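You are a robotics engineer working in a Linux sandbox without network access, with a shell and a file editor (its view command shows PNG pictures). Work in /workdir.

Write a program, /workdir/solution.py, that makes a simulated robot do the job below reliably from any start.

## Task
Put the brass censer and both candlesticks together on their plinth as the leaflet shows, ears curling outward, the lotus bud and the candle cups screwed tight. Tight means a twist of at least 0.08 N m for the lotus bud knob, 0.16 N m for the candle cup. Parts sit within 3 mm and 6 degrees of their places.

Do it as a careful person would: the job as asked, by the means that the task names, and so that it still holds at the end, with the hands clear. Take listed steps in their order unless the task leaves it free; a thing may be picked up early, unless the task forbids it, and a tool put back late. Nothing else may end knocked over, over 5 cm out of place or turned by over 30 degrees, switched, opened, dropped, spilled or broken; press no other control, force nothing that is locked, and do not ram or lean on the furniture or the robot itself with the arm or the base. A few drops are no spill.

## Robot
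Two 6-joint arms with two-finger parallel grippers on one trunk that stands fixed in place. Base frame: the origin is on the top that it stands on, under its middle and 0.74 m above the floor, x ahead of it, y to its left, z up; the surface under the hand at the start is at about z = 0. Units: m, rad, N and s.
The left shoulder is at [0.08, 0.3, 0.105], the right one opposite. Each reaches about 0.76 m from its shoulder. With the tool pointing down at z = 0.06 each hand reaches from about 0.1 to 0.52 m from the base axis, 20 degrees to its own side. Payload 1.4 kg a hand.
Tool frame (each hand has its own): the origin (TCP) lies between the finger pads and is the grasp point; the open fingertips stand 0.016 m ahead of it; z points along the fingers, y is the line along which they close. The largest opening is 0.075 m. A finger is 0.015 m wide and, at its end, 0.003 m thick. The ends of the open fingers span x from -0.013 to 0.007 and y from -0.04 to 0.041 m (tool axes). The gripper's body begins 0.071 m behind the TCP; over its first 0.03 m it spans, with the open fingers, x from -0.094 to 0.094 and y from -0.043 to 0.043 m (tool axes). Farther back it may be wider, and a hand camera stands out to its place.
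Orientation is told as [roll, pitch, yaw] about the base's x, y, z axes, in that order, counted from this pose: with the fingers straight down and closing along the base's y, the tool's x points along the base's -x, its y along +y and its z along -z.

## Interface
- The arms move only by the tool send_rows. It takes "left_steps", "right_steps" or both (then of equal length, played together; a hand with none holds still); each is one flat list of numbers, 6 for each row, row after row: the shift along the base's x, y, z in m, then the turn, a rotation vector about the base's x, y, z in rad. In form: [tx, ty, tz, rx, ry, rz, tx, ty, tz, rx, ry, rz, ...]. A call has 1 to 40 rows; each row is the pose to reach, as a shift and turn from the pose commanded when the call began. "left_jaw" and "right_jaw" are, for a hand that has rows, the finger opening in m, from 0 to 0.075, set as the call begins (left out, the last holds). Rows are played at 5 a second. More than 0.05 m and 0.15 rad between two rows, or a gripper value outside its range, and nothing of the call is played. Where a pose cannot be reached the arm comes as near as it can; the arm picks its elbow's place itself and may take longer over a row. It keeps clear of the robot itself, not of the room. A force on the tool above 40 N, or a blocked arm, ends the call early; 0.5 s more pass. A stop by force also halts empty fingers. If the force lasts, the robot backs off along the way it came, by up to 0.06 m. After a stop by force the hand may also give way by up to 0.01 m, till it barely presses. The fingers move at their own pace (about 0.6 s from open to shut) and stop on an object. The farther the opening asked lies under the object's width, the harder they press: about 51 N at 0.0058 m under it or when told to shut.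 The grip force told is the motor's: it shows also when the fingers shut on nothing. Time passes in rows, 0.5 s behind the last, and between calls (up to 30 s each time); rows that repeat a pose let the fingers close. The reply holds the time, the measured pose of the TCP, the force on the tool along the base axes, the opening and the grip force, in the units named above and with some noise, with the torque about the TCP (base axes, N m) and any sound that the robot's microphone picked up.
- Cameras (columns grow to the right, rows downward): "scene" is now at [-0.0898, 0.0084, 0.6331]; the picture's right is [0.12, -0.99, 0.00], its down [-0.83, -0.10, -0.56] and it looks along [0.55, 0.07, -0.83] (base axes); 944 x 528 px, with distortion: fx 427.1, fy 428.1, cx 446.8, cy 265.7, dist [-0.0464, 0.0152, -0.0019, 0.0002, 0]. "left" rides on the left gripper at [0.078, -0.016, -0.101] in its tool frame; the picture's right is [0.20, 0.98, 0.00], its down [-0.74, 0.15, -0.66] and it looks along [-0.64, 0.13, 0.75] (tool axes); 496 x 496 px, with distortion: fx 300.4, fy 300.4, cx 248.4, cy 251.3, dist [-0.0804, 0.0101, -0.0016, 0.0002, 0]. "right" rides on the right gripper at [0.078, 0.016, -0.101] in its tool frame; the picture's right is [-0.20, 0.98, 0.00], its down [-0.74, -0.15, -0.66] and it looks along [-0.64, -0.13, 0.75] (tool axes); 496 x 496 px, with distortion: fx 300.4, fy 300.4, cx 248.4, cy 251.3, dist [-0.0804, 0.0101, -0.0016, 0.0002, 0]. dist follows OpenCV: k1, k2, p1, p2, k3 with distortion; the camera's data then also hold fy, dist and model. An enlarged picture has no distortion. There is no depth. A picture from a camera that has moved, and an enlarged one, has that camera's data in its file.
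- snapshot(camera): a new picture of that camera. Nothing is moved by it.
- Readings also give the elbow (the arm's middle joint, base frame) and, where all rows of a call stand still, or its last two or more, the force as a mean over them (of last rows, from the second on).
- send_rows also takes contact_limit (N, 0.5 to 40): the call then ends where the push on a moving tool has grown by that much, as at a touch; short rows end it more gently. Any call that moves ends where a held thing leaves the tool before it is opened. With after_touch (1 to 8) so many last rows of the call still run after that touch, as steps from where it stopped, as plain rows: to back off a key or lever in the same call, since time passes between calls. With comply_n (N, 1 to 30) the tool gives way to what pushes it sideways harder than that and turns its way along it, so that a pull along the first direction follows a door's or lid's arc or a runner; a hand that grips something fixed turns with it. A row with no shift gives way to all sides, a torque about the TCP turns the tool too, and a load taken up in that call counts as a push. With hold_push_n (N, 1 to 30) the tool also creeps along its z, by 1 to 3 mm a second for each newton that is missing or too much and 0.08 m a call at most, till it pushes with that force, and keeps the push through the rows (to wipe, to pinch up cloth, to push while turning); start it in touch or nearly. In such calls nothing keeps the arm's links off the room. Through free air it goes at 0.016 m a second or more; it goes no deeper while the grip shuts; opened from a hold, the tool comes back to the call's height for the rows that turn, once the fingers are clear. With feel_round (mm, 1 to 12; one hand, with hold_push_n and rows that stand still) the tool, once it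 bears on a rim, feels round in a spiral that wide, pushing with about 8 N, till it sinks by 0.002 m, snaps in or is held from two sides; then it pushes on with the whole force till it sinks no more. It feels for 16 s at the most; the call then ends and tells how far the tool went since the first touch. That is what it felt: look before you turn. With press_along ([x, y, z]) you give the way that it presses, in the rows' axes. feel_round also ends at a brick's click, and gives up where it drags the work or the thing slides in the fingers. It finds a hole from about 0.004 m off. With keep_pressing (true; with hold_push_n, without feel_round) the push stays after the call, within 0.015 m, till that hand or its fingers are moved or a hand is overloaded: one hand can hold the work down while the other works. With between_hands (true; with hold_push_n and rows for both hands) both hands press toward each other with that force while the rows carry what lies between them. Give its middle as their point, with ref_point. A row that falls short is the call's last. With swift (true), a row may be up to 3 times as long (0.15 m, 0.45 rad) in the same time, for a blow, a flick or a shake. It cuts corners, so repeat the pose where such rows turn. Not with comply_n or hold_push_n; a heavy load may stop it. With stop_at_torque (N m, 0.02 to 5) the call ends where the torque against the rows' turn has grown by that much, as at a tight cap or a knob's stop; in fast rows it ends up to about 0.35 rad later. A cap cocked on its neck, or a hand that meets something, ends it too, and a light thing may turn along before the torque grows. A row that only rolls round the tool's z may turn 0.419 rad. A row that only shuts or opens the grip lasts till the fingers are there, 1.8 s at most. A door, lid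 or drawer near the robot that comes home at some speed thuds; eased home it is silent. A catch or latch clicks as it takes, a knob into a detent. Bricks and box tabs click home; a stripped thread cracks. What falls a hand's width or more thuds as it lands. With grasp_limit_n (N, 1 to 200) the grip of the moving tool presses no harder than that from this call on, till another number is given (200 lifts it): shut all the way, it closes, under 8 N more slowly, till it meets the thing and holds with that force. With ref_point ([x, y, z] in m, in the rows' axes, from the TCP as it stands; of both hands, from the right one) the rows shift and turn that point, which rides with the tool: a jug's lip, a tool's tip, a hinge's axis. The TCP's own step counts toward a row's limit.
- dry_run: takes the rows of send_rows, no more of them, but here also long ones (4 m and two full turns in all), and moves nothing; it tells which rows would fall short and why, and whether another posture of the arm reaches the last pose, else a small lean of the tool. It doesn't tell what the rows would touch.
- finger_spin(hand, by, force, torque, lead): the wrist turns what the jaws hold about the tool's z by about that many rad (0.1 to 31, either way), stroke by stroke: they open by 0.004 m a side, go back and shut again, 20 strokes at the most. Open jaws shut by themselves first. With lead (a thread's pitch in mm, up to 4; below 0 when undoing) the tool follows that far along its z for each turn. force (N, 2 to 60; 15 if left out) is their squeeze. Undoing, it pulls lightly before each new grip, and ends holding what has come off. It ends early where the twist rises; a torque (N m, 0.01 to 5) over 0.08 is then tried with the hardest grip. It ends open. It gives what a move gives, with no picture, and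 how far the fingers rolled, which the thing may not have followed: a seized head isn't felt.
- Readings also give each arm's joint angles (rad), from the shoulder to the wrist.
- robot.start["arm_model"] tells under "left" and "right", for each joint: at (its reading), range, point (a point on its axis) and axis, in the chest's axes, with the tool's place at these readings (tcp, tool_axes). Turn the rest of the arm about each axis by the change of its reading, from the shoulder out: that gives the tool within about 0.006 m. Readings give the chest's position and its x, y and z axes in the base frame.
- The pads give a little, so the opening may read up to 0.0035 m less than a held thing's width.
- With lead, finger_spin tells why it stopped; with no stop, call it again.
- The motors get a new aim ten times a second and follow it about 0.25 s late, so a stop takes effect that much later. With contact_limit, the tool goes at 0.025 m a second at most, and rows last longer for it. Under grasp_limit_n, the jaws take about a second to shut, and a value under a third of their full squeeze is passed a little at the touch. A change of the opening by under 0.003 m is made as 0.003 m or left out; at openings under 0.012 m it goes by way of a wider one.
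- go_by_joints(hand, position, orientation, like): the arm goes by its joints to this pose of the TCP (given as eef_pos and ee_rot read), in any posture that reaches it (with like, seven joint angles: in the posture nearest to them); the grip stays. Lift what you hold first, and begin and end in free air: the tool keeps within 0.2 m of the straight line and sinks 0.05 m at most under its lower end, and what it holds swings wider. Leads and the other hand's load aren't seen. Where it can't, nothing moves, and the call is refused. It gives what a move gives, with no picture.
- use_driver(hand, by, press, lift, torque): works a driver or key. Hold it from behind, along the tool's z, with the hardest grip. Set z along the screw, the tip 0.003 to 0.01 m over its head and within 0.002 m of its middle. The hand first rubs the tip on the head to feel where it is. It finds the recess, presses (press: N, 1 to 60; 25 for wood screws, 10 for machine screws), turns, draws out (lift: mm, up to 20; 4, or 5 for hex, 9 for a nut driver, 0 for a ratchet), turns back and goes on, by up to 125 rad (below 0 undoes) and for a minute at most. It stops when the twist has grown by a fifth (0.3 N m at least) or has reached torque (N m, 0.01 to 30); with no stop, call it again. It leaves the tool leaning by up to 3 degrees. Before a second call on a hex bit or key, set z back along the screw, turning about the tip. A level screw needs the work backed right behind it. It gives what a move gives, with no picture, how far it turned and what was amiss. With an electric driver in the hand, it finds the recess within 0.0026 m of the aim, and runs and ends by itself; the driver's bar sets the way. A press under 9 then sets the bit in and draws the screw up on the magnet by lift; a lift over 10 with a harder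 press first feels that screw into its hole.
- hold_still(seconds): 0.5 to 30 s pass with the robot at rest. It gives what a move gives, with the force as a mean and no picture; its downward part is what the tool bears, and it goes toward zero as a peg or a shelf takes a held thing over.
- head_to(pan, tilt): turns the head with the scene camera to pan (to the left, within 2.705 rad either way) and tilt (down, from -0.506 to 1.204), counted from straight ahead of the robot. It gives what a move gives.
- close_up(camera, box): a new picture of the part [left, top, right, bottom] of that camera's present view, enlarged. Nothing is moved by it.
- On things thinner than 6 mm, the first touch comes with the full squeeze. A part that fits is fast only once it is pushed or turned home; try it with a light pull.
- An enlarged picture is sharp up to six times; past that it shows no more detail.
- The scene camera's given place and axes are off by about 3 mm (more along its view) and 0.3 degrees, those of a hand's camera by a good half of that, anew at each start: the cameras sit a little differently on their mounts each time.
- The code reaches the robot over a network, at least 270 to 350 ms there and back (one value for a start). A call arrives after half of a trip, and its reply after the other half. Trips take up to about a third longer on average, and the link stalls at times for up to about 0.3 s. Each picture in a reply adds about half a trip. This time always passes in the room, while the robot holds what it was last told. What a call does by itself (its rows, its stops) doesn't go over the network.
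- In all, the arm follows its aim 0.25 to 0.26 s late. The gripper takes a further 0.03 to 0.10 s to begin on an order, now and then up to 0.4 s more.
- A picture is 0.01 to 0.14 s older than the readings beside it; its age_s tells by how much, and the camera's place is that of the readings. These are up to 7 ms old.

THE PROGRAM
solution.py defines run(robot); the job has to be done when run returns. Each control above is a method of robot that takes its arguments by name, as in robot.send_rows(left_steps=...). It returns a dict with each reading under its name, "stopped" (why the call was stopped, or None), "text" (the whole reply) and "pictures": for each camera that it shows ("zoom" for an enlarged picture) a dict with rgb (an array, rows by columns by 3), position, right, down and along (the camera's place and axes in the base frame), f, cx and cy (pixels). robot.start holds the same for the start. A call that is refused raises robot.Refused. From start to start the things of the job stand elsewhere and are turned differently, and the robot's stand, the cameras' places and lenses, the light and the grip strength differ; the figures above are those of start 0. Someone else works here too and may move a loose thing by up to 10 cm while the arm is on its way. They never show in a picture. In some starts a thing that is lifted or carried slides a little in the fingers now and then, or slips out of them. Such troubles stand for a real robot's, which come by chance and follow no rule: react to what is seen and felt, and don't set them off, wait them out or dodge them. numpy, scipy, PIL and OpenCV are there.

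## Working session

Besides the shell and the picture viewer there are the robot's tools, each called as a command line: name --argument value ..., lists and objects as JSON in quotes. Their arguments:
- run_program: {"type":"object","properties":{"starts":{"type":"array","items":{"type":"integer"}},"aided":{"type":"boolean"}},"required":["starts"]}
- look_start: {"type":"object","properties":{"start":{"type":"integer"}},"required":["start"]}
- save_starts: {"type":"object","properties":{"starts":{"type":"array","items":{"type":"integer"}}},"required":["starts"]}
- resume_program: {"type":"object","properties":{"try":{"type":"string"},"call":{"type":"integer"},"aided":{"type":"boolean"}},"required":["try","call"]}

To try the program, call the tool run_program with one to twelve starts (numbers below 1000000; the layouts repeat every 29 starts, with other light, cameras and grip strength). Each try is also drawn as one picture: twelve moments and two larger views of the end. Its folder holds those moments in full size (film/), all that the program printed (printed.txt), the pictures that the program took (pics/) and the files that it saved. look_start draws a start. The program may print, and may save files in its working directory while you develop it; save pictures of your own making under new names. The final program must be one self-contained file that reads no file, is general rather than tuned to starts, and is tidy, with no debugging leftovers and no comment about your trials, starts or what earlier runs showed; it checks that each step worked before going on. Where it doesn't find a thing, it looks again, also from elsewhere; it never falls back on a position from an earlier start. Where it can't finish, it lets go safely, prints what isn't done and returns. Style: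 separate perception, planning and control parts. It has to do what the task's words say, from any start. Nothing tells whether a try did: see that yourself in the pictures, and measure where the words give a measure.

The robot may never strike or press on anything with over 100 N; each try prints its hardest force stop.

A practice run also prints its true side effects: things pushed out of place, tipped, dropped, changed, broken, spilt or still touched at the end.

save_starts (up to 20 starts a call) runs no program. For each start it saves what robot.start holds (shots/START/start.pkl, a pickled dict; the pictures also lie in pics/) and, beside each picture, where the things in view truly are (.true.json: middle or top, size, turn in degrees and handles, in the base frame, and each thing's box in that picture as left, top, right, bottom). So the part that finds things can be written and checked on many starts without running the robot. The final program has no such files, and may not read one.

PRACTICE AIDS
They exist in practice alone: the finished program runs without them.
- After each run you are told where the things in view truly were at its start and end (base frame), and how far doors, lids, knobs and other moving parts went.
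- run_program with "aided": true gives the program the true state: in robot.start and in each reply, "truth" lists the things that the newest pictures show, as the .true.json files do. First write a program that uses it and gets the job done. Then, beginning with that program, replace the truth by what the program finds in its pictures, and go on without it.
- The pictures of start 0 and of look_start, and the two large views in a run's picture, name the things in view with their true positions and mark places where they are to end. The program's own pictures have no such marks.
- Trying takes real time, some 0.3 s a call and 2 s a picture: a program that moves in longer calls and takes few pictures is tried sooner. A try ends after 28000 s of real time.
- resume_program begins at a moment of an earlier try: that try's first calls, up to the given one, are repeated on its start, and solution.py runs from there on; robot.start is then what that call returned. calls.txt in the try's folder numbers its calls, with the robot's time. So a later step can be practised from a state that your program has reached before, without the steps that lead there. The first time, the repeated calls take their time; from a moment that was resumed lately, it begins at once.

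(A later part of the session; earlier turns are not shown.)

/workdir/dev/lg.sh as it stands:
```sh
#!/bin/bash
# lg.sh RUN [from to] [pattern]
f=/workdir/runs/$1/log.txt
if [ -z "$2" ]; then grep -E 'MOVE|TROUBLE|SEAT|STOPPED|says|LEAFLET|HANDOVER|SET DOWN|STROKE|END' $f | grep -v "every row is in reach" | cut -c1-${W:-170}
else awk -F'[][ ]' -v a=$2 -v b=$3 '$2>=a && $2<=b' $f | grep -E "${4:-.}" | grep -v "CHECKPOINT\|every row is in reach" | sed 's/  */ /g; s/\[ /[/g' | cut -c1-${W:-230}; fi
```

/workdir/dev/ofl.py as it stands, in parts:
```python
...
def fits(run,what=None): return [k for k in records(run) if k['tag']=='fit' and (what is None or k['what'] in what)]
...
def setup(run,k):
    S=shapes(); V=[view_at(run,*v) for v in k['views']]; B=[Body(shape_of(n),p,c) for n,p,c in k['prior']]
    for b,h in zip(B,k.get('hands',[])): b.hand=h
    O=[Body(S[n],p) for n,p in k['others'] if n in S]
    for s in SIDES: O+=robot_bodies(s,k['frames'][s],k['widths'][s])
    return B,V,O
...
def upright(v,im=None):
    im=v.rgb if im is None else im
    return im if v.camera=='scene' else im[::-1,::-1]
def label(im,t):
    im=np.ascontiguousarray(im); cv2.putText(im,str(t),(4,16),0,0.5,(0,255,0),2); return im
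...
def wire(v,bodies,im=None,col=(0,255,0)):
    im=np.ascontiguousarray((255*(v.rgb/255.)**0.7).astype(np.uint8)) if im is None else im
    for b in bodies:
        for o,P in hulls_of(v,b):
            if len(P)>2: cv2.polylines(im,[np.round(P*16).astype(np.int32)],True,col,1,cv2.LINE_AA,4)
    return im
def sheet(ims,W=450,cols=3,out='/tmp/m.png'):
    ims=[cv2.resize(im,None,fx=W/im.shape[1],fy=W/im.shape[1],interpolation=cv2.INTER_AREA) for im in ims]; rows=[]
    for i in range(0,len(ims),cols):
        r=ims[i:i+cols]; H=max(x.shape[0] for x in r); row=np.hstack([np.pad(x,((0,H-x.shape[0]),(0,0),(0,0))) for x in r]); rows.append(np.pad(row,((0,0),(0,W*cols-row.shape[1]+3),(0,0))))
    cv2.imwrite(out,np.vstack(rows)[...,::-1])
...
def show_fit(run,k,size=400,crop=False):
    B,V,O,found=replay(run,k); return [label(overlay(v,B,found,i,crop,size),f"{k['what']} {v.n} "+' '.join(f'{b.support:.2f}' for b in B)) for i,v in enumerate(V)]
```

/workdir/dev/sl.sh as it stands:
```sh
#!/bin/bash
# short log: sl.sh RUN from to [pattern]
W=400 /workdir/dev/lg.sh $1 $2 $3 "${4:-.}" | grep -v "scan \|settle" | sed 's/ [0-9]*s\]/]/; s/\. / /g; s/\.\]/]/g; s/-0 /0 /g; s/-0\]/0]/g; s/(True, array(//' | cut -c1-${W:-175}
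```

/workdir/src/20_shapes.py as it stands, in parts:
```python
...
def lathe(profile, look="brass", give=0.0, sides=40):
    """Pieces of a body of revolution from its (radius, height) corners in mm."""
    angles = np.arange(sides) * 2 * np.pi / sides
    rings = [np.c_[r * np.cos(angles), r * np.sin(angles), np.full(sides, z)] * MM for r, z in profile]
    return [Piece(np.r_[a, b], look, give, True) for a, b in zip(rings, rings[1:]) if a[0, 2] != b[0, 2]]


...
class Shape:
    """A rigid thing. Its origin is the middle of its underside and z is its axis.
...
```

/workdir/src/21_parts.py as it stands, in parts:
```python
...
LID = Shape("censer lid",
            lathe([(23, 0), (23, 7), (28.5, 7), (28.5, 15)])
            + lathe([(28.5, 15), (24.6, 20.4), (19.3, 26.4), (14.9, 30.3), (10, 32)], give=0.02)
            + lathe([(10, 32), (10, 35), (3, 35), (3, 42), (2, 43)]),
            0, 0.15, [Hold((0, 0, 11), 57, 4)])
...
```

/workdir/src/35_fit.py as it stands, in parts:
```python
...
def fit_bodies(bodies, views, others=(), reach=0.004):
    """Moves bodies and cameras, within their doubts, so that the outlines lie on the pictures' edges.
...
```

```bash
cd /workdir; cat > /tmp/v1.py <<'E'
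exec(open('/workdir/dev/ofl.py').read())
run='023_start2'
F=[k for k in fits(run,['grip']) if k['n']==162]
ims=show_fit(run,F[0])+show_fit(run,F[6])
F=[k for k in fits(run,['grip']) if k['n']==170]
ims+=show_fit(run,F[0])
run='023_start1'
F=[k for k in fits(run,['grip']) if k['n']==280]
ims+=show_fit(run,F[0],500)
sheet(ims,400,4)
E
python3 /tmp/v1.py; cat src/35_fit*
```

```text
# =============================================================================
# Perception: fitting shapes to outlines
# =============================================================================

ROUGHNESS = {"brass": 0.16 * MM, "wood": 0.45 * MM}
EDGE_BIAS = 0.2 * MM
EDGE_POINTS = 6


def spread(*values):
    """A pose covariance from spreads in mm (x, y, z) and degrees (about x, y, z)."""
    return np.diag((np.array(values, float) * np.repeat([MM, DEG], 3)) ** 2)


def lever(frame, point):
    """The matrix that gives the small move of a point on a frame, in the base's axes, from the frame's in its own."""
    carry = np.kron(np.eye(2), frame[:3, :3])
    carry[:3, 3:] = np.cross(frame[:3, :3].T, point - frame[:3, 3]).T
    return carry


def tint(rgb, look):
    """How much colours lean toward a material: about 1 on it, 0 on the table."""
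    red, green, blue = (rgb[..., i].astype(np.float32) for i in range(3))
    if look == "brass":
        return np.clip((np.minimum(green, 1.1 * red) - blue) / (green + blue + 16) / 0.3, 0, 1.3)
    if look == "wood":
        return np.clip((red - np.minimum(green, blue)) / (red + blue + 16) / 0.12 + 0.4, 0, 1.3)
    return np.zeros_like(red)


def hulls_of(view, body):
    """For each piece: its corners on the picture's hull, in order, and their pixels."""
    pixels, first, hulls = view.pixels(apply(body.pose, body.shape.corners)), 0, []
    for piece in body.shape.pieces:
        own = pixels[first:first + len(piece.corners)]
        first += len(own)
        order = cv2.convexHull(own.astype(np.float32), returnPoints=False)[:, 0] if own.min() > -9e3 else []
        hulls.append((order, own[order]))
    return hulls


def paint(mask, hulls):
    for _, pixels in hulls:
        if len(pixels) > 2:
            cv2.fillConvexPoly(mask, np.round(pixels * 16).astype(np.int32), 1, shift=4)
    return mask


def silhouette(view, bodies):
    mask = np.zeros(view.size[::-1], np.uint8)
    for body in bodies:
        pixels = view.pixels(body.box)
        if (pixels.max(0) > 0).all() and (pixels.min(0) < view.size).all():
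            paint(mask, hulls_of(view, body))
    return mask


def hidden(eye, points, bodies, margin=0.0):
    """Which points have one of the bodies, grown by margin, between them and the eye."""
    out = np.zeros(len(points), bool)
    for body in bodies:
        back = inverse(body.pose)
        start = apply(back, eye)
        ways = apply(back, points) - start
        along = np.clip((body.shape.middle - start) @ ways.T / (ways ** 2).sum(1), 0, 1)
        near = np.flatnonzero(norm(start + along[:, None] * ways - body.shape.middle) < body.shape.radius + margin)
        for piece in body.shape.pieces if len(near) else ():
            height, rate = piece.planes[:, :3] @ start + piece.planes[:, 3] - margin, ways[near] @ piece.planes[:, :3].T
            cross = -height / np.where(abs(rate) < 1e-12, 1e-12, rate)
            enter = np.where(rate <= -1e-12, cross, 0.1).max(1)
            leave = np.where(rate > -1e-12, cross, 1).min(1)
            out[near] |= np.maximum(enter, 0.1) < np.minimum(leave, 1 - 3 * MM / norm(ways[near]))
    return out


class Outline:
    """Points on the visible outer outline of a body in a view, with their outward normals."""

    def __init__(self, view, body, others=(), count=220):
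        hulls = hulls_of(view, body)
        extent = np.ptp(np.clip(view.pixels(body.box), 0, view.size), axis=0).sum()
        gap = max(1.0, 2 * extent / count)
        columns = []
        for piece, (order, pixels) in zip(body.shape.pieces, hulls):
            if piece.give is None or len(order) < 3:
                continue
            sides = np.roll(pixels, -1, 0) - pixels
            run = np.r_[0, np.cumsum(norm(sides))]
            marks = np.arange(gap * (0.37 * len(columns) % 1), run[-1], gap)
            edge = np.minimum(np.searchsorted(run, marks, "right") - 1, len(order) - 1)
            start, end = order[edge], np.roll(order, -1)[edge]
            share = ((marks - run[edge]) / np.maximum(norm(sides)[edge], 1e-9))[:, None]
            normals = unit(sides[edge])[:, ::-1] * [1, -1]
            normals *= np.sign(((pixels[edge] - pixels.mean(0)) * normals).sum(1))[:, None]
            grazing = piece.round & (piece.corners[start, 2] != piece.corners[end, 2])
            columns.append((piece.corners[start] * (1 - share) + piece.corners[end] * share, normals,
                            np.maximum(piece.give, 0.012 * grazing), np.full(len(marks), piece.look)))
        if not columns:
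            columns = [(np.zeros((0, 3)), np.zeros((0, 2)), np.zeros(0), np.zeros(0, str))]
        points, normals, give, looks = (np.concatenate(c) for c in zip(*columns))
        places = apply(body.pose, points)
        pixels = view.pixels(places)
        own = paint(np.zeros(view.size[::-1], np.uint8), hulls)
        alike = silhouette(view, [o for o in others if o.shape.look == body.shape.look])

        def covered(mask, distance):
            spot = np.clip(np.round(pixels + distance * normals).astype(int), 0, view.size - 1)
            return mask[spot[:, 1], spot[:, 0]] > 0

        keep = view.inside(pixels, 3) & ~covered(own, 1.6) & ~covered(own, 3.5)
        self.whole = max(keep.sum(), 1)
        keep &= ~covered(alike, 0) & ~covered(alike, 4)
        keep[keep] = ~hidden(view.eye, places[keep], others, 0.7 * MM)
        self.points, self.normals, self.give, self.looks = points[keep], normals[keep], give[keep], looks[keep]
        self.pixels = pixels[keep]
        self.scale = view.scale_at(body.middle)
        self.spacing = gap / self.scale

    def __len__(self):
        return len(self.points)


def tint_slopes(view, look, shrink):
    """Gradient of the tint, in a picture made smaller by shrink; its length is at most 1."""
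    key = look, shrink
    if key not in view.slopes:
        small = view.rgb if shrink == 1 else cv2.resize(view.rgb, None, fx=1 / shrink, fy=1 / shrink,
                                                        interpolation=cv2.INTER_AREA)
        level = cv2.GaussianBlur(np.minimum(tint(small, look), 1), (0, 0), 1.0)
        slope = np.dstack([cv2.Sobel(level, cv2.CV_32F, 1, 0), cv2.Sobel(level, cv2.CV_32F, 0, 1)]) / 8
        view.slopes[key] = slope / np.sqrt((slope ** 2).sum(2, keepdims=True) + 0.1 ** 2)
    return view.slopes[key]


def best_shift(view, outline, reach, shrink=None):
    """The shift in pixels, within reach, that lays an outline best on the picture, and its score."""
    look = outline.looks[0]
    shrink = shrink or max(1, int(round(reach / 12)), int(outline.scale / 1500))
    slopes, used = tint_slopes(view, look, shrink), outline.looks == look
    steps = np.arange(-int(reach / shrink) - 1, int(reach / shrink) + 2)
    spots = np.round((outline.pixels[used] + 0.5) / shrink - 0.5).astype(int)
    columns = np.clip(spots[:, :1] + steps, 0, slopes.shape[1] - 1)
    rows = np.clip(spots[:, 1:] + steps, 0, slopes.shape[0] - 1)
    facing = -np.einsum("nrck,nk->nrc", slopes[rows[:, :, None], columns[:, None, :]],
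                        outline.normals[used].astype(np.float32))
    score = (np.maximum(facing, 0) ** 2).mean(0)
    score *= 1 - 0.1 * (steps[:, None] ** 2 + steps ** 2) / steps[-1] ** 2
    row, column = np.unravel_index(score.argmax(), score.shape)
    return np.array([steps[column], steps[row]]) * float(shrink), float(score.max())


def edges_near(view, outline, reach):
    """For each outline point, the likeliest edges along its normal: offsets (px) and weights."""
    offsets = np.arange(-reach - 5, reach + 5.1, 0.5, dtype=np.float32)
    line = outline.pixels[:, None] + offsets[:, None] * outline.normals[:, None]
    sideways = outline.normals[:, None, ::-1] * [1, -1]
    colours = sum(cv2.remap(view.smooth, (line + s * sideways).astype(np.float32), None, cv2.INTER_LINEAR,
                            borderMode=cv2.BORDER_REPLICATE) for s in (-1.2, 0, 1.2)) / 3
    level = np.zeros(colours.shape[:2], np.float32)
    for look in set(outline.looks):
        level[outline.looks == look] = np.minimum(tint(colours[outline.looks == look], look), 1)
    slope = norm(colours[:, 4:] - colours[:, :-4])[:, 7:-7]
    left, here, right = slope[:, :-2], slope[:, 1:-1], slope[:, 2:]
    inner = np.maximum(level[:, :-20], level[:, 5:-15])
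    outer = np.minimum(level[:, 15:-5], level[:, 20:])
    sense = np.clip(0.25 + 1.5 * (inner - outer), 0.03, 1) * np.clip(1.25 - outer, 0.1, 1)
    sense[outline.looks == "steel"] = 0.6
    contrast = here / (colours[:, 10:-10].mean(2) + 40)
    weight = sense * contrast ** 2 / (contrast ** 2 + 0.06 ** 2) * (here >= left) * (here > right)
    place = offsets[10:-10] + 0.25 * (left - right) / np.minimum(left - 2 * here + right, -1e-6)
    best = np.argsort(-weight, 1)[:, :3]
    weight = np.take_along_axis(weight, best, 1)
    return np.where(weight > 0, np.take_along_axis(place, best, 1), 0), weight


def fit_bodies(bodies, views, others=(), reach=0.004):
    """Moves bodies and cameras, within their doubts, so that the outlines lie on the pictures' edges.

    reach is how far off a body may be. Sets each body's pose, doubt, shown (the share of its outline
    that is not hidden), count (of the points on that), support (the share of them that was found) and
    evidence (by what length the found outline outweighs the rest). Returns copies of the views with their new poses and doubts.
    """
    views = [copy.copy(view) for view in views]
    things = list(bodies) + views
    priors = [thing.pose for thing in things]
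    pairs = list(itertools.product(range(len(views)), range(len(bodies))))
    posed = 6 * len(things)
    stiffness = block_diag(*[np.linalg.inv(thing.doubt) for thing in things],
                           np.eye(len(pairs)), np.eye(len(pairs)) / 1.2 ** 2)
    extra, links = np.zeros(2 * len(pairs)), np.eye(len(stiffness))
    for v, b in pairs:
        if bodies[b].hand == views[v].camera:
            first = 6 * (len(bodies) + v)
            links[6 * b:6 * b + 6, first:first + 6] = -lever(shift(*views[v].eye), bodies[b].pose[:3, 3])
    stiffness = links.T @ stiffness @ links
    normal, found = stiffness, {}
    for stage, (search, width) in enumerate(((0, 3.0), (6, 2.5), (4, 1.4), (3, 0.9))):
        sets = []
        for pair, (v, b) in enumerate(pairs):
            view, body = views[v], bodies[b]
            outline = Outline(view, body, [o for o in bodies if o is not body] + list(others))
            if len(outline) < 10:
                continue
            grow = max(1.0, outline.scale / 3500)
            if stage == 0:
                move, score = best_shift(view, outline, reach * outline.scale)
                if score < 0.12:
                    continue
                offsets, weights = (outline.normals @ move)[:, None], np.ones((len(outline), 1))
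            else:
                offsets, weights = edges_near(view, outline, int(search * grow))
            if stage < 2:
                weights = weights * (outline.looks != "steel")[:, None]
            sets.append((pair, outline, offsets, weights, width * grow))
        for _ in range(2 if stage == 0 else 4):
            away = np.r_[np.concatenate([difference(t.pose, p) for t, p in zip(things, priors)]), extra]
            normal, slope, found = stiffness.copy(), stiffness @ away, {}
            for pair, outline, offsets, weights, sigma in sets:
                v, b = pairs[pair]
                view, body = views[v], bodies[b]
                places = apply(body.pose, outline.points)
                local = apply(inverse(view.pose), places)
                pull = np.c_[outline.normals, -(outline.normals * local[:, :2]).sum(1) / local[:, 2]]
                pull = (pull * view.focal[0] / local[:, 2:]) @ view.pose[:3, :3].T
                give = outline.give * abs((pull @ body.pose[:3, :3])[:, :2] * outline.points[:, :2]).sum(1)
                bias, swell, blur = pair, len(pairs) + pair, np.hypot(0.25, EDGE_BIAS * outline.scale)
                moved = ((view.pixels(places) - outline.pixels) * outline.normals).sum(1) + extra[bias] * blur
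                misses = (moved + give * (extra[swell] - 1))[:, None] - offsets
                widths = np.hypot(sigma, give)[:, None] if stage else np.full((len(outline), 1), 1e3)
                odds = weights * np.exp(-0.5 * (misses / widths) ** 2)
                trust = odds.sum(1) / (odds.sum(1) + 0.12)
                miss = (odds * misses).sum(1) / (odds.sum(1) + 1e-9)
                noise = np.hypot(np.hypot(0.3 if stage else 1.5, ROUGHNESS[body.shape.look] * outline.scale), 0.8 * give)
                weight = trust / noise ** 2 * EDGE_POINTS / max(len(outline), 100)
                rows = np.c_[pull, np.cross(places - body.pose[:3, 3], pull),
                             -pull, -np.cross(places - view.eye, pull), np.full(len(pull), blur), give]
                used = np.r_[6 * b + np.arange(6), 6 * (len(bodies) + v) + np.arange(6), posed + bias, posed + swell]
                normal[np.ix_(used, used)] += rows.T @ (rows * weight[:, None])
                slope[used] += rows.T @ (weight * miss)
                found[v, b] = outline, trust
            change = -np.linalg.solve(normal, slope)
            for thing, step in zip(things, change[:posed].reshape(-1, 6)):
                thing.pose = nudge(thing.pose, step)
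            extra += change[posed:]
    covariance = np.linalg.inv(normal)
    for index, thing in enumerate(things):
        thing.doubt = covariance[6 * index:6 * index + 6, 6 * index:6 * index + 6]
    for b, body in enumerate(bodies):
        seen = [(outline, trust) for (_, own), (outline, trust) in found.items() if own == b]
        body.shown = max((len(outline) / outline.whole for outline, _ in seen), default=0.0)
        body.support = float(np.concatenate([trust for _, trust in seen]).mean()) if seen else 0.0
        body.count = sum(len(outline) for outline, _ in seen)
        body.evidence = sum((trust - 0.55).sum() * outline.spacing for outline, trust in seen)
    fit_bodies.found = {k: (*v, None) for k, v in found.items()}  #D
    return views
```

View /tmp/m.png

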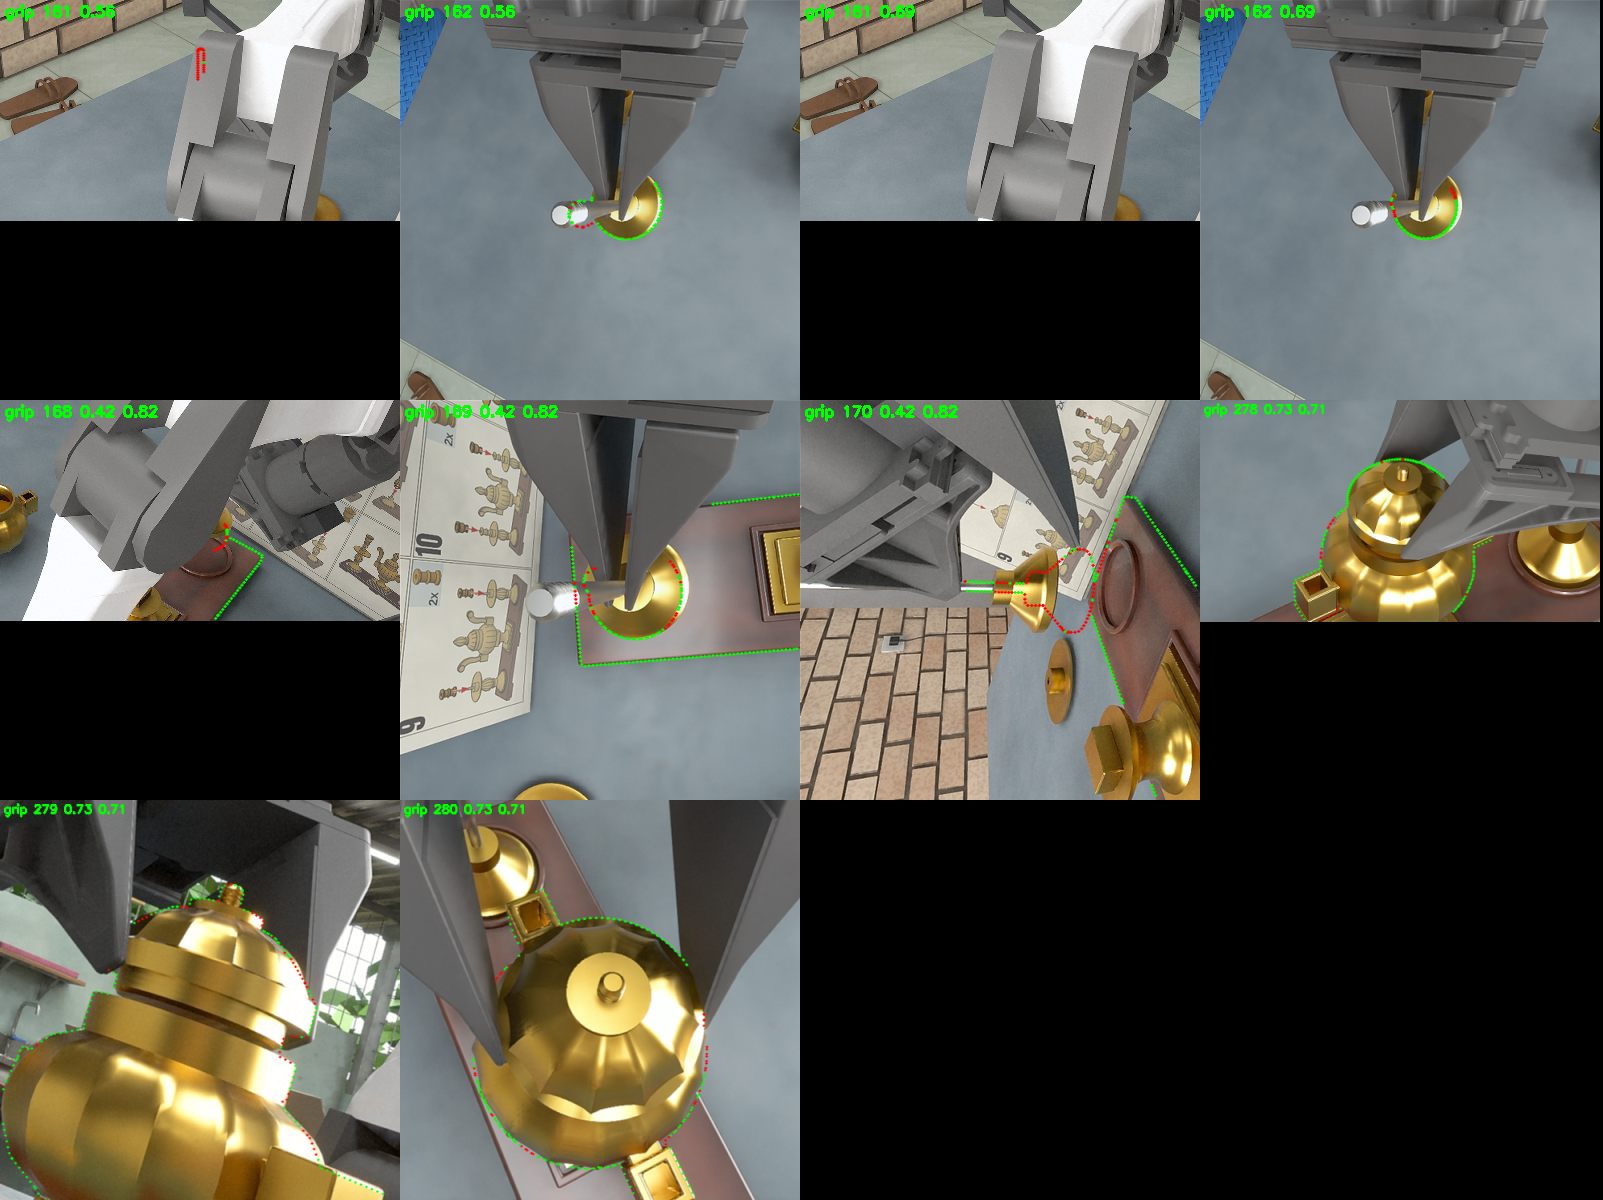

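```bash
cd /workdir; grep -n "class Hold" -A32 src/20_shapes.py | cut -d- -f2-; grep -n "def grip_guesses" -A32 src/*.py | cut -d- -f3-; sed -n '/^class Seat/,/^class Scene/p' src/23_scene.py; cat > /tmp/v1.py <<'E'
exec(open('/workdir/dev/ofl.py').read())
run='023_start1'
ims=[]
for n in (280,288,316):
    k=[k for k in fits(run,['grip']) if k['n']==n][0]; B,V,O=setup(run,k); ims.append(label(upright(V[1]).copy(),n))
k=[k for k in fits(run,['inspect']) if k['n']==444][0]; B,V,O=setup(run,k); ims+= [label(upright(v).copy(),444) for v in V[1:]]
ims.append(upright(V[1],wire(V[1],B)))
sheet(ims,520,3)
E
python3 /tmp/v1.py;  W=200 dev/sl.sh 023_start1 412 444 "home|miss|insp"
```

```text
137:class Hold:
    """A place to grip a shape, in mm.

    point lies midway between the two pads, which are width apart. The fingers' ends
    reach depth below it. every is the turn (degrees) between the azimuths that fit.
    At a slanted hold the pads turn the part a little as they shut.
    """

    def __init__(self, point, width, depth, every=15, cost=0.0, slanted=False):
        self.point, self.width, self.depth = np.array(point) * MM, width * MM, depth * MM
        self.fits = (np.round(AZIMUTHS / DEG) - 90 * slanted) % every == 0
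        self.opening = min(WIDE_OPEN, self.width + 18 * MM)
        self.cost, self.slanted = cost, slanted

    def tool_pose(self, lean, azimuth):
        """The tool in the shape's frame, leaning from the shape's axis toward azimuth."""
        pad = shift((self.depth - 6 * MM) * np.sin(lean), 0,
                    max(self.depth * np.cos(lean), min(self.depth, 7 * MM)) - FINGER_END)
        return shift(*self.point) @ turn(2, azimuth) @ turn(1, -lean) @ FINGERS_DOWN @ pad

    def tool_poses(self):
        poses = np.array([self.tool_pose(lean, AZIMUTHS) for lean in LEANS])
        poses[:, ~self.fits] = np.nan
        return poses


def bar(rungs, thickness):
    """A flat curved bar from rungs across it, each (x, z, x, z) in mm."""
    return sum((plate(np.reshape([a, b], (4, 2)), thickness) for a, b in zip(rungs, rungs[1:])), [])


def disc(x, z, radius, thickness):
    angles = np.arange(24) * np.pi / 12
src/40_find.py:95:def grip_guesses(grip, tool):
    """A gripped part as it may sit in the hand: as before, and then ever farther slid down and swung."""
    shape, pinch = grip.part.shape, tool @ shift(z=FINGER_END / 2)
    give = 4.0 if grip.hold.slanted else 1.2

    def guess(pose, doubt, sinking):
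        carry = lever(pinch, pose[:3, 3])
        body = Body(shape, pose, carry @ doubt @ carry.T + spread(0, 0, sinking, 0, 0, 0))
        body.hand = grip.side
        return body

    pose = tool @ grip.pose
    if grip.anchor is None:
        yield guess(pose, spread(0.9, 0.5, 0.9, give, 1.5, give), 0.8)
    else:
        yield guess(tool @ grip.anchor, spread(0.5, 0.4, 0.5, 0.8, 1.2, 0.8), 0.6)
    farthest = min(apply(pose, shape.corners)[:, 2].max() - pinch[2, 3] + 0.012, 0.05)
    drops = np.arange(0, max(farthest, 0.007), 0.006)
    ways = [(drop, 1, 0) for drop in drops] + [(0, axis, 7 * sign) for axis in (0, 2) for sign in (-1, 1) if give > 2]
    for drop, axis, swing in ways + [(drop, 1, swing) for swing in (-9, 9, -20, 20, -33, 33) for drop in drops[:3]]:
        yield guess(shift(z=-drop) @ pinch @ turn(axis, swing * DEG) @ inverse(pinch) @ pose,
                    spread(2, 0.6, 2, give, 4, give), 2.5)


def post_under(ear):
    """The piece of the ear block that an ear stands in; none if it lies."""
    upright = ear.shape is EAR and lean_of(ear.pose) < 15 * DEG
    return [Body(EAR_POST, standing(*ear.pose[:2, 3], 0, yaw_of(ear.pose)))] * int(upright)


def likely_bodies(view, place, radius, guesses, known):
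    """Slides each guess, a (shape, rest), over a blob. Returns the bodies that match best, in order."""
    scale = 750
class Seat:
    """A place for a part: on the part in a base seat, or with no base on the table.

    entry is how far the part goes into or onto its base. twist (N m) is how tight it is screwed.
    """

    def __init__(self, shape, base=None, offset=np.eye(4), entry=0.0, twist=0.0):
        self.shape, self.base, self.offset, self.entry, self.twist = shape, base, offset, entry, twist
        self.part, self.tight = None, False

    @property
    def pose(self):
        return self.raised(0.0)

    def raised(self, height):
        return (self.base.part.pose if self.base else np.eye(4)) @ shift(z=height) @ self.offset

    @property
    def done(self):
        return self.part is not None and (self.tight or not self.twist)

    def rests_on(self, other):
        return self is other or (self.base is not None and self.base.rests_on(other))

    def error(self, part):
        """How far a part is from this seat: sideways, in height, and in angle."""
        local = inverse(self.pose) @ part.pose
        period = self.shape.period
        yaw = abs((yaw_of(local) + period / 2) % period - period / 2) if period else 0.0
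        return norm(local[:2, 3]), local[2, 3], max(lean_of(local), yaw)

    def takes(self, part):
        """Whether a part sits here; a screwed one may still be at the start of its thread."""
        aside, height, angle = self.error(part)
        upright = lean_of(part.pose) < (2.2 if self.base.shape is PLINTH else 5) * DEG
        return aside < 5 * MM and -3 * MM < height < 2.2 * MM + THREAD * (self.twist > 0) and angle < 6 * DEG and upright


def leaflet_steps(plinth):
    """The seats of the finished set, in the steps that the leaflet shows."""
    feet = [Seat(FOOT, plinth, shift(sign * RING_OFFSET, 0, PLINTH_TOP), 5 * MM) for sign in (-1, 1)]
    stand = Seat(STAND, plinth, shift(z=PLINTH_TOP), 5 * MM)
    bowl = Seat(BOWL, stand, shift(z=45 * MM), 10 * MM)
    lid = Seat(LID, bowl, shift(z=68 * MM), 7 * MM)
    knob = Seat(KNOB, lid, shift(z=35 * MM), 8 * MM, twist=0.08)
    ears = [Seat(EAR, bowl, turn(2, side) @ shift(SOCKET_OFFSET, 0, 29.5 * MM), 22 * MM) for side in (0, np.pi)]
    on_rods = [[Seat(shape, foot, shift(z=height * MM), FOOT.high[2] - height * MM, twist) for foot in feet]
               for shape, height, twist in ((STEM, 35.7, 0), (PAN, 85.7, 0), (NECK, 101.7, 0), (CUP, 139.7, 0.16))]
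    return [[stand], feet, [bowl], [lid], [knob], ears] + on_rods


class Grip:
    """A part in one hand: the hold that it is gripped by, and its pose in the tool's frame.

    anchor is that pose as it was best measured, by anchored_by outline points, since the part last slid.
    """

    anchor, anchored_by = None, 0

    def __init__(self, side, part, hold, pose):
        self.side, self.part, self.hold, self.pose = side, part, hold, pose


class Scene:
[437] miss [0 0.1 2.3 0.3 -0.4 0.4] 0.0557
[438] home [0.8 0 0.5 -0.1 -0.4 -0.1] [-4.8, -1.5, 4.2]
[444] inspect r lid [0.8 -0.2 0.2 0.3 0.1 0.2] 0.73 98:0.73 ERR[0.8 -0.6 0.2] | stack [0 0.1 0 0 0 0.2] 0.64 68:0.74,267:0.62 cam[-0.2 -0.4 -0.1] cam[-0.1 0.1 0 ]
[444] inspect r lid [0.9 0 0.5 0.3 0.3 0.4] 0.74 99:0.74 ERR[1 -0.4 0.5] | stack [0.1 0.1 0 0 0 0.2] 0.64 68:0.72,268:0.62 cam[-0.1 -0.2 0 ] cam[-0.1 0 0 ]
```

View /tmp/m.png

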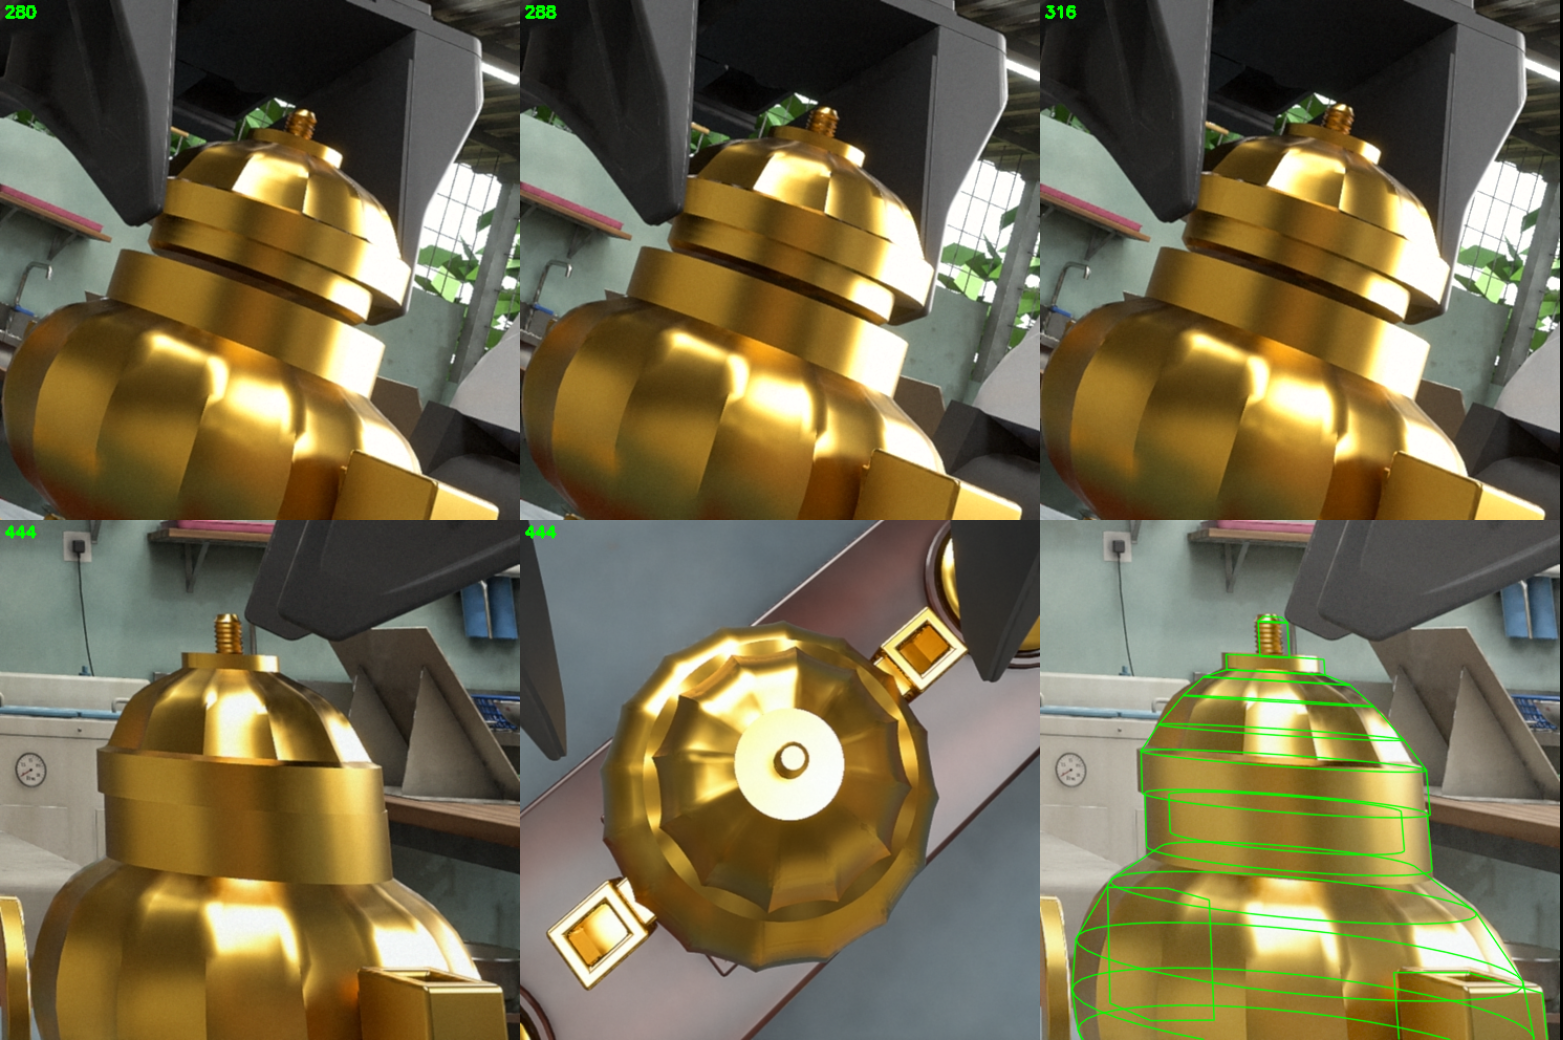

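```bash
cd /workdir; W=210 dev/sl.sh 023_start0 110 226 | head -60; cat > /tmp/v2.py <<'E'
exec(open('/workdir/dev/ofl.py').read())
run='023_start1'
K=[k for k in fits(run,['grip']) if k['n'] in(267,272,280,288,295,437)]+[k for k in fits('023_start13',['grip']) if 290<k['n']<324 and len(k['prior'])>1]
for R in (23,24,24.5,25,25.5,26):
    sh=Shape("censer lid",lathe([(R, 0), (R, 7), (28.5, 7), (28.5, 15)])+lathe([(28.5, 15), (24.6, 20.4), (19.3, 26.4), (14.9, 30.3), (10, 32)], give=0.02)+ lathe([(10, 32), (10, 35), (3, 35), (3, 42), (2, 43)]),0,0.15,LID.holds)
    o=[]
    for k in K:
        r='023_start1' if k in K[:6] else '023_start13'
        B,V,O=setup(r,k); B[0].shape=sh
        for v,d in zip(V,k['doubts']): v.doubt=d
        fit_bodies(B,V,O,k['reach']); o.append(B[0].support)
    print(R,np.round(o,2),np.mean(o).round(3))
E
sed -i 's/if k in K\[:6\]/if any(k is x for x in K[:6])/' /tmp/v2.py; python3 /tmp/v2.py
```

```text
[110] MOVE censer stand [0.334 0.228 0 ] left 0 23 0.4 [0.258, -0.02 , 0.02 ]))
[118] locate stand [0.4 -0.1 0 0 0 -0.1] 0.87 108:0.88,177:0.86 ERR[1.5 -0.3 -0.5] cam[-0.2 -0.4 -0.3]
[121] at grasp [0.2 0.1 -0.3 -0.1 -0.1 -0.1]
[122] shut 0.0428 51.5
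[123] lifted [-1.6 -0.4 -2.3 -0.2 0.5 -0.1] 0.0428
[125] grip stand [1.2 0.9 0.5 0.1 -0.4 0.2] 0.88 112:0.88,149:0.88 ERR[1.6 -0.8 -0.1] cam[0.3 -0.2 -0.1]
[129] watch right [-0.07 -0.15 0.13]
[133] grip stand [2.2 -1.7 1.2 -0.1 0 0 ] 0.85 44:0.87,159:0.84,131:0.85 ERR[4 -1.8 0.5] | stack [0 -0.2 0 0 0 0.1] 0.83 84:0.87,85:0.80 cam[2 -1.5 0.9] cam[1.5 -1.1 0.7]
[138] grip stand [0 0 0 -0.1 0 -0.1] 0.84 43:0.84,169:0.83,130:0.85 ERR[4.6 -1.8 1 ] | stack [0 -0.1 0 0 0 0.1] 0.77 76:0.86,23:0.44,89:0.79 cam[0.2 -0.1 -0.1] cam[0.3 -0.4 0.2]
[138] miss [-0.8 -0.3 4 -0.1 0.3 0 ] 0.0428
[139] home [1.2 -1.3 2.7 -0.4 -0.5 0 ] [1.7, -0.5, 5.6]
[145] grip stand [-2.9 0.8 0.2 1.6 3.6 -0.2] 0.85 43:0.86,183:0.85,131:0.86 ERR[4 -1.7 1.2] | stack [0 0 0 0 0 0] 0.78 75:0.86,23:0.49,89:0.79 cam[0 -0.2 0.2] cam[0.2 -0.3 0.2]
[145] miss [-3 0.7 4.3 1.6 3.6 -0.3] 0.0428
[150] grip stand [0.2 0.2 0.1 0.1 0 0.1] 0.85 41:0.86,181:0.84,135:0.85 ERR[3.9 -2.5 0.7] | stack [-0.1 -0.1 0 0 0 0 ] 0.82 75:0.86,116:0.83,92:0.79 cam[0.4 0 -0.1] cam[0 -0.2 0.2]
[150] miss [-0.3 0.3 2.7 0.2 0 -0.1] 0.0428
[151] home [0.6 -1.5 2.3 -0.8 -0.2 0 ] [-0.3, 2.0, 1.8]
[157] inspect stand [0 2.1 0.8 -0.1 0 -0.1] 0.64 21:0.86,140:0.74,132:0.49 ERR[4.1 -1.7 -1.2] | stack [0 -0.1 0 0 0 0 ] 0.79 63:0.87,118:0.75,104:0.80 cam[-0.3 0.3 -0.9] cam[0.2 0.3 -0.5]
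[157] inspect stand [-1.2 2.7 2.9 1.1 3.3 0.1] 0.80 47:0.56,189:0.82,143:0.85 ERR[4.4 -1.7 0.8] | stack [0 -0.1 0 0 0 0 ] 0.80 63:0.85,108:0.78,94:0.80 cam[0.1 0.2 -0.1] cam[0 -0.2 0.2]
[157] SEAT censer stand [0.8 2.9 3.5] 3.5
[157] TROUBLE the censer stand does not sit right
[157] MOVE censer stand [0.258 -0.02 0.023] right 0 23 0.3 [0.258, -0.021, 0.02 ]))
[164] locate stand [-3.3 1.3 -0.2 -1.1 0.7 -0.3] 0.78 86:0.67,160:0.84 ERR[1.4 0.2 0.7] cam[0 -0.4 0.2]
[168] at grasp [-0.3 -0.2 0.1 0 0.2 0.1]
[169] shut 0.0428 50.9
[170] lifted [-1.6 -0.9 -3.4 -0.5 0.6 -0.1] 0.0428
[172] grip stand [-1.3 1.6 0.8 1.7 -0.2 0.4] 0.82 87:0.84,155:0.81 ERR[1.4 -1.8 0 ] cam[-0.5 -1 0 ]
[175] watch left [-0.03 0.15 0.13]
[179] grip stand [2.1 -2.5 0.8 -0.1 -0.2 -0.1] 0.86 81:0.87,156:0.87,157:0.84 ERR[4.2 -1.6 1.1] | stack [0 -0.1 0 0 0 0 ] 0.81 88:0.86,97:0.81,84:0.76 cam[2 0.2 0.5] cam[2 -2 1]
[186] grip stand [-1.9 0.2 -0.2 0 -0.1 0 ] 0.84 81:0.86,154:0.84,160:0.84 ERR[2.7 -2 0.2] | stack [-0.1 -0.2 0 0 0 0 ] 0.82 80:0.86,91:0.82,88:0.80 cam[-0.3 0.1 -0.3] cam[-1.8 0.5 0.1]
[186] miss [-2.4 0 2.2 -0.1 0 -0.1] 0.0428
[191] grip stand [0.5 -0.9 -0.1 -0.1 0 0 ] 0.84 79:0.84,157:0.84,159:0.84 ERR[3.3 -1.6 0.9] | stack [0 0.2 0 0 0 0 ] 0.82 81:0.83,91:0.83,91:0.81 cam[0.1 0.1 0 ] cam[0.9 -0.6 0.2]
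[191] miss [1.2 -0.7 2.9 0.1 0 -0.1] 0.0428
[196] grip stand [-0.4 -0.1 -0.3 -0.1 0.1 0 ] 0.84 79:0.84,156:0.85,152:0.84 ERR[3.8 -1.3 0.4] | stack [0 0 0 0 0 0] 0.83 82:0.83,92:0.84,91:0.81 cam[0.2 0.1 0 ] cam[0.2 -0.2 -0.2]
[196] miss [0.6 -0.5 2.4 -0.2 0 0.1] 0.0428
[197] home [2.1 1.5 2.8 0.7 -0.7 0 ] [3.4, 1.0, 3.4]
[203] grip stand [-1.1 -0.3 -0.9 -0.4 0.6 0.2] 0.84 79:0.85,157:0.84,161:0.84 ERR[4.4 -2.1 0 ] | stack [0 -0.1 0 0 0 0 ] 0.81 82:0.83,91:0.80,89:0.80 cam[0.1 0 0 ] cam[0.1 0 0.1]
[203] miss [-1 -0.2 3 -0.2 0.5 -0.1] 0.0428
[204] home [-0.1 0.5 5.4 0 0.1 0.1] [2.2, -0.6, 7.3]
[210] grip stand [-0.2 -0.2 -0.2 -0.3 0.1 -0.1] 0.85 79:0.85,155:0.85,155:0.85 ERR[4 -1.6 0.9] | stack [0 0.1 0 0 0 0 ] 0.82 82:0.84,91:0.80,88:0.82 cam[0.1 0 0 ] cam[0 0 -0.2]
[210] miss [-1.1 0 3.9 -0.2 0.2 0 ] 0.0428
[211] home [0.9 1.8 4.6 0.5 0.2 0.2] [1.1, 0.4, 6.7]
[218] grip stand [-0.3 -0.1 0 -0.3 0.3 -0.1] 0.85 78:0.87,159:0.84,154:0.85 ERR[4 -1.8 0.7] | stack [0.1 0 0 0 0 0 ] 0.81 82:0.83,91:0.81,90:0.81 cam[0.1 0 0 ] cam[0.2 0.1 0.1]
[218] miss [0.7 0.3 3.7 -0.1 0.1 0.2] 0.0428
[219] home [1.9 0.2 0.5 0.1 -0.5 0 ] [-0.9, -1.6, 0.6]
[225] inspect stand [-0.2 -0.3 0.1 0 0 0.1] 0.80 49:0.71,121:0.79,97:0.86 ERR[4.5 -1.2 0.1] | stack [0 0.1 0 0 0 0 ] 0.85 76:0.86,110:0.85,89:0.83 cam[0 0 0] cam[0.2 0 -0.1]
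[225] inspect stand [-0.2 -0.2 0.1 0 0 0.1] 0.79 49:0.68,121:0.79,100:0.85 ERR[4.5 -1.2 0.1] | stack [0 0.1 0 0 0 0 ] 0.85 76:0.86,110:0.85,89:0.83 cam[0 0 0] cam[0.2 0 -0.1]
[225] SEAT censer stand [3.2 0.1 0 ] 0.0
[225] MOVE candlestick foot [0.366 0.339 0 ] left 1 8 1.4 [0.129, 0.005, 0.02 ]))
23 [0.72 0.73 0.73 0.75 0.74 0.82 0.78 0.74] 0.75
24 [0.72 0.72 0.72 0.72 0.74 0.79 0.76 0.74] 0.738
24.5 [0.72 0.71 0.73 0.73 0.74 0.79 0.75 0.73] 0.737
25 [0.73 0.69 0.72 0.72 0.73 0.78 0.6  0.74] 0.714
25.5 [0.73 0.72 0.71 0.74 0.73 0.77 0.62 0.73] 0.72
26 [0.72 0.72 0.73 0.74 0.74 0.76 0.61 0.73] 0.718
```

```bash
cd /workdir; cat > /tmp/v1.py <<'E'
exec(open('/workdir/dev/ofl.py').read())
ims=[]
for run,n in (('023_start2',162),('023_start2',170),('023_start0',133),('023_start13',None)):
    k=[k for k in fits(run,['grip']) if k['n']==n or n is None][0]; B,V,O=setup(run,k)
    R=[o for o in O if o.shape.look=='robot']
    ims.append(wire(V[0],R))
sheet(ims,700,2)
E
python3 /tmp/v1.py
```

```text
(no output)
```

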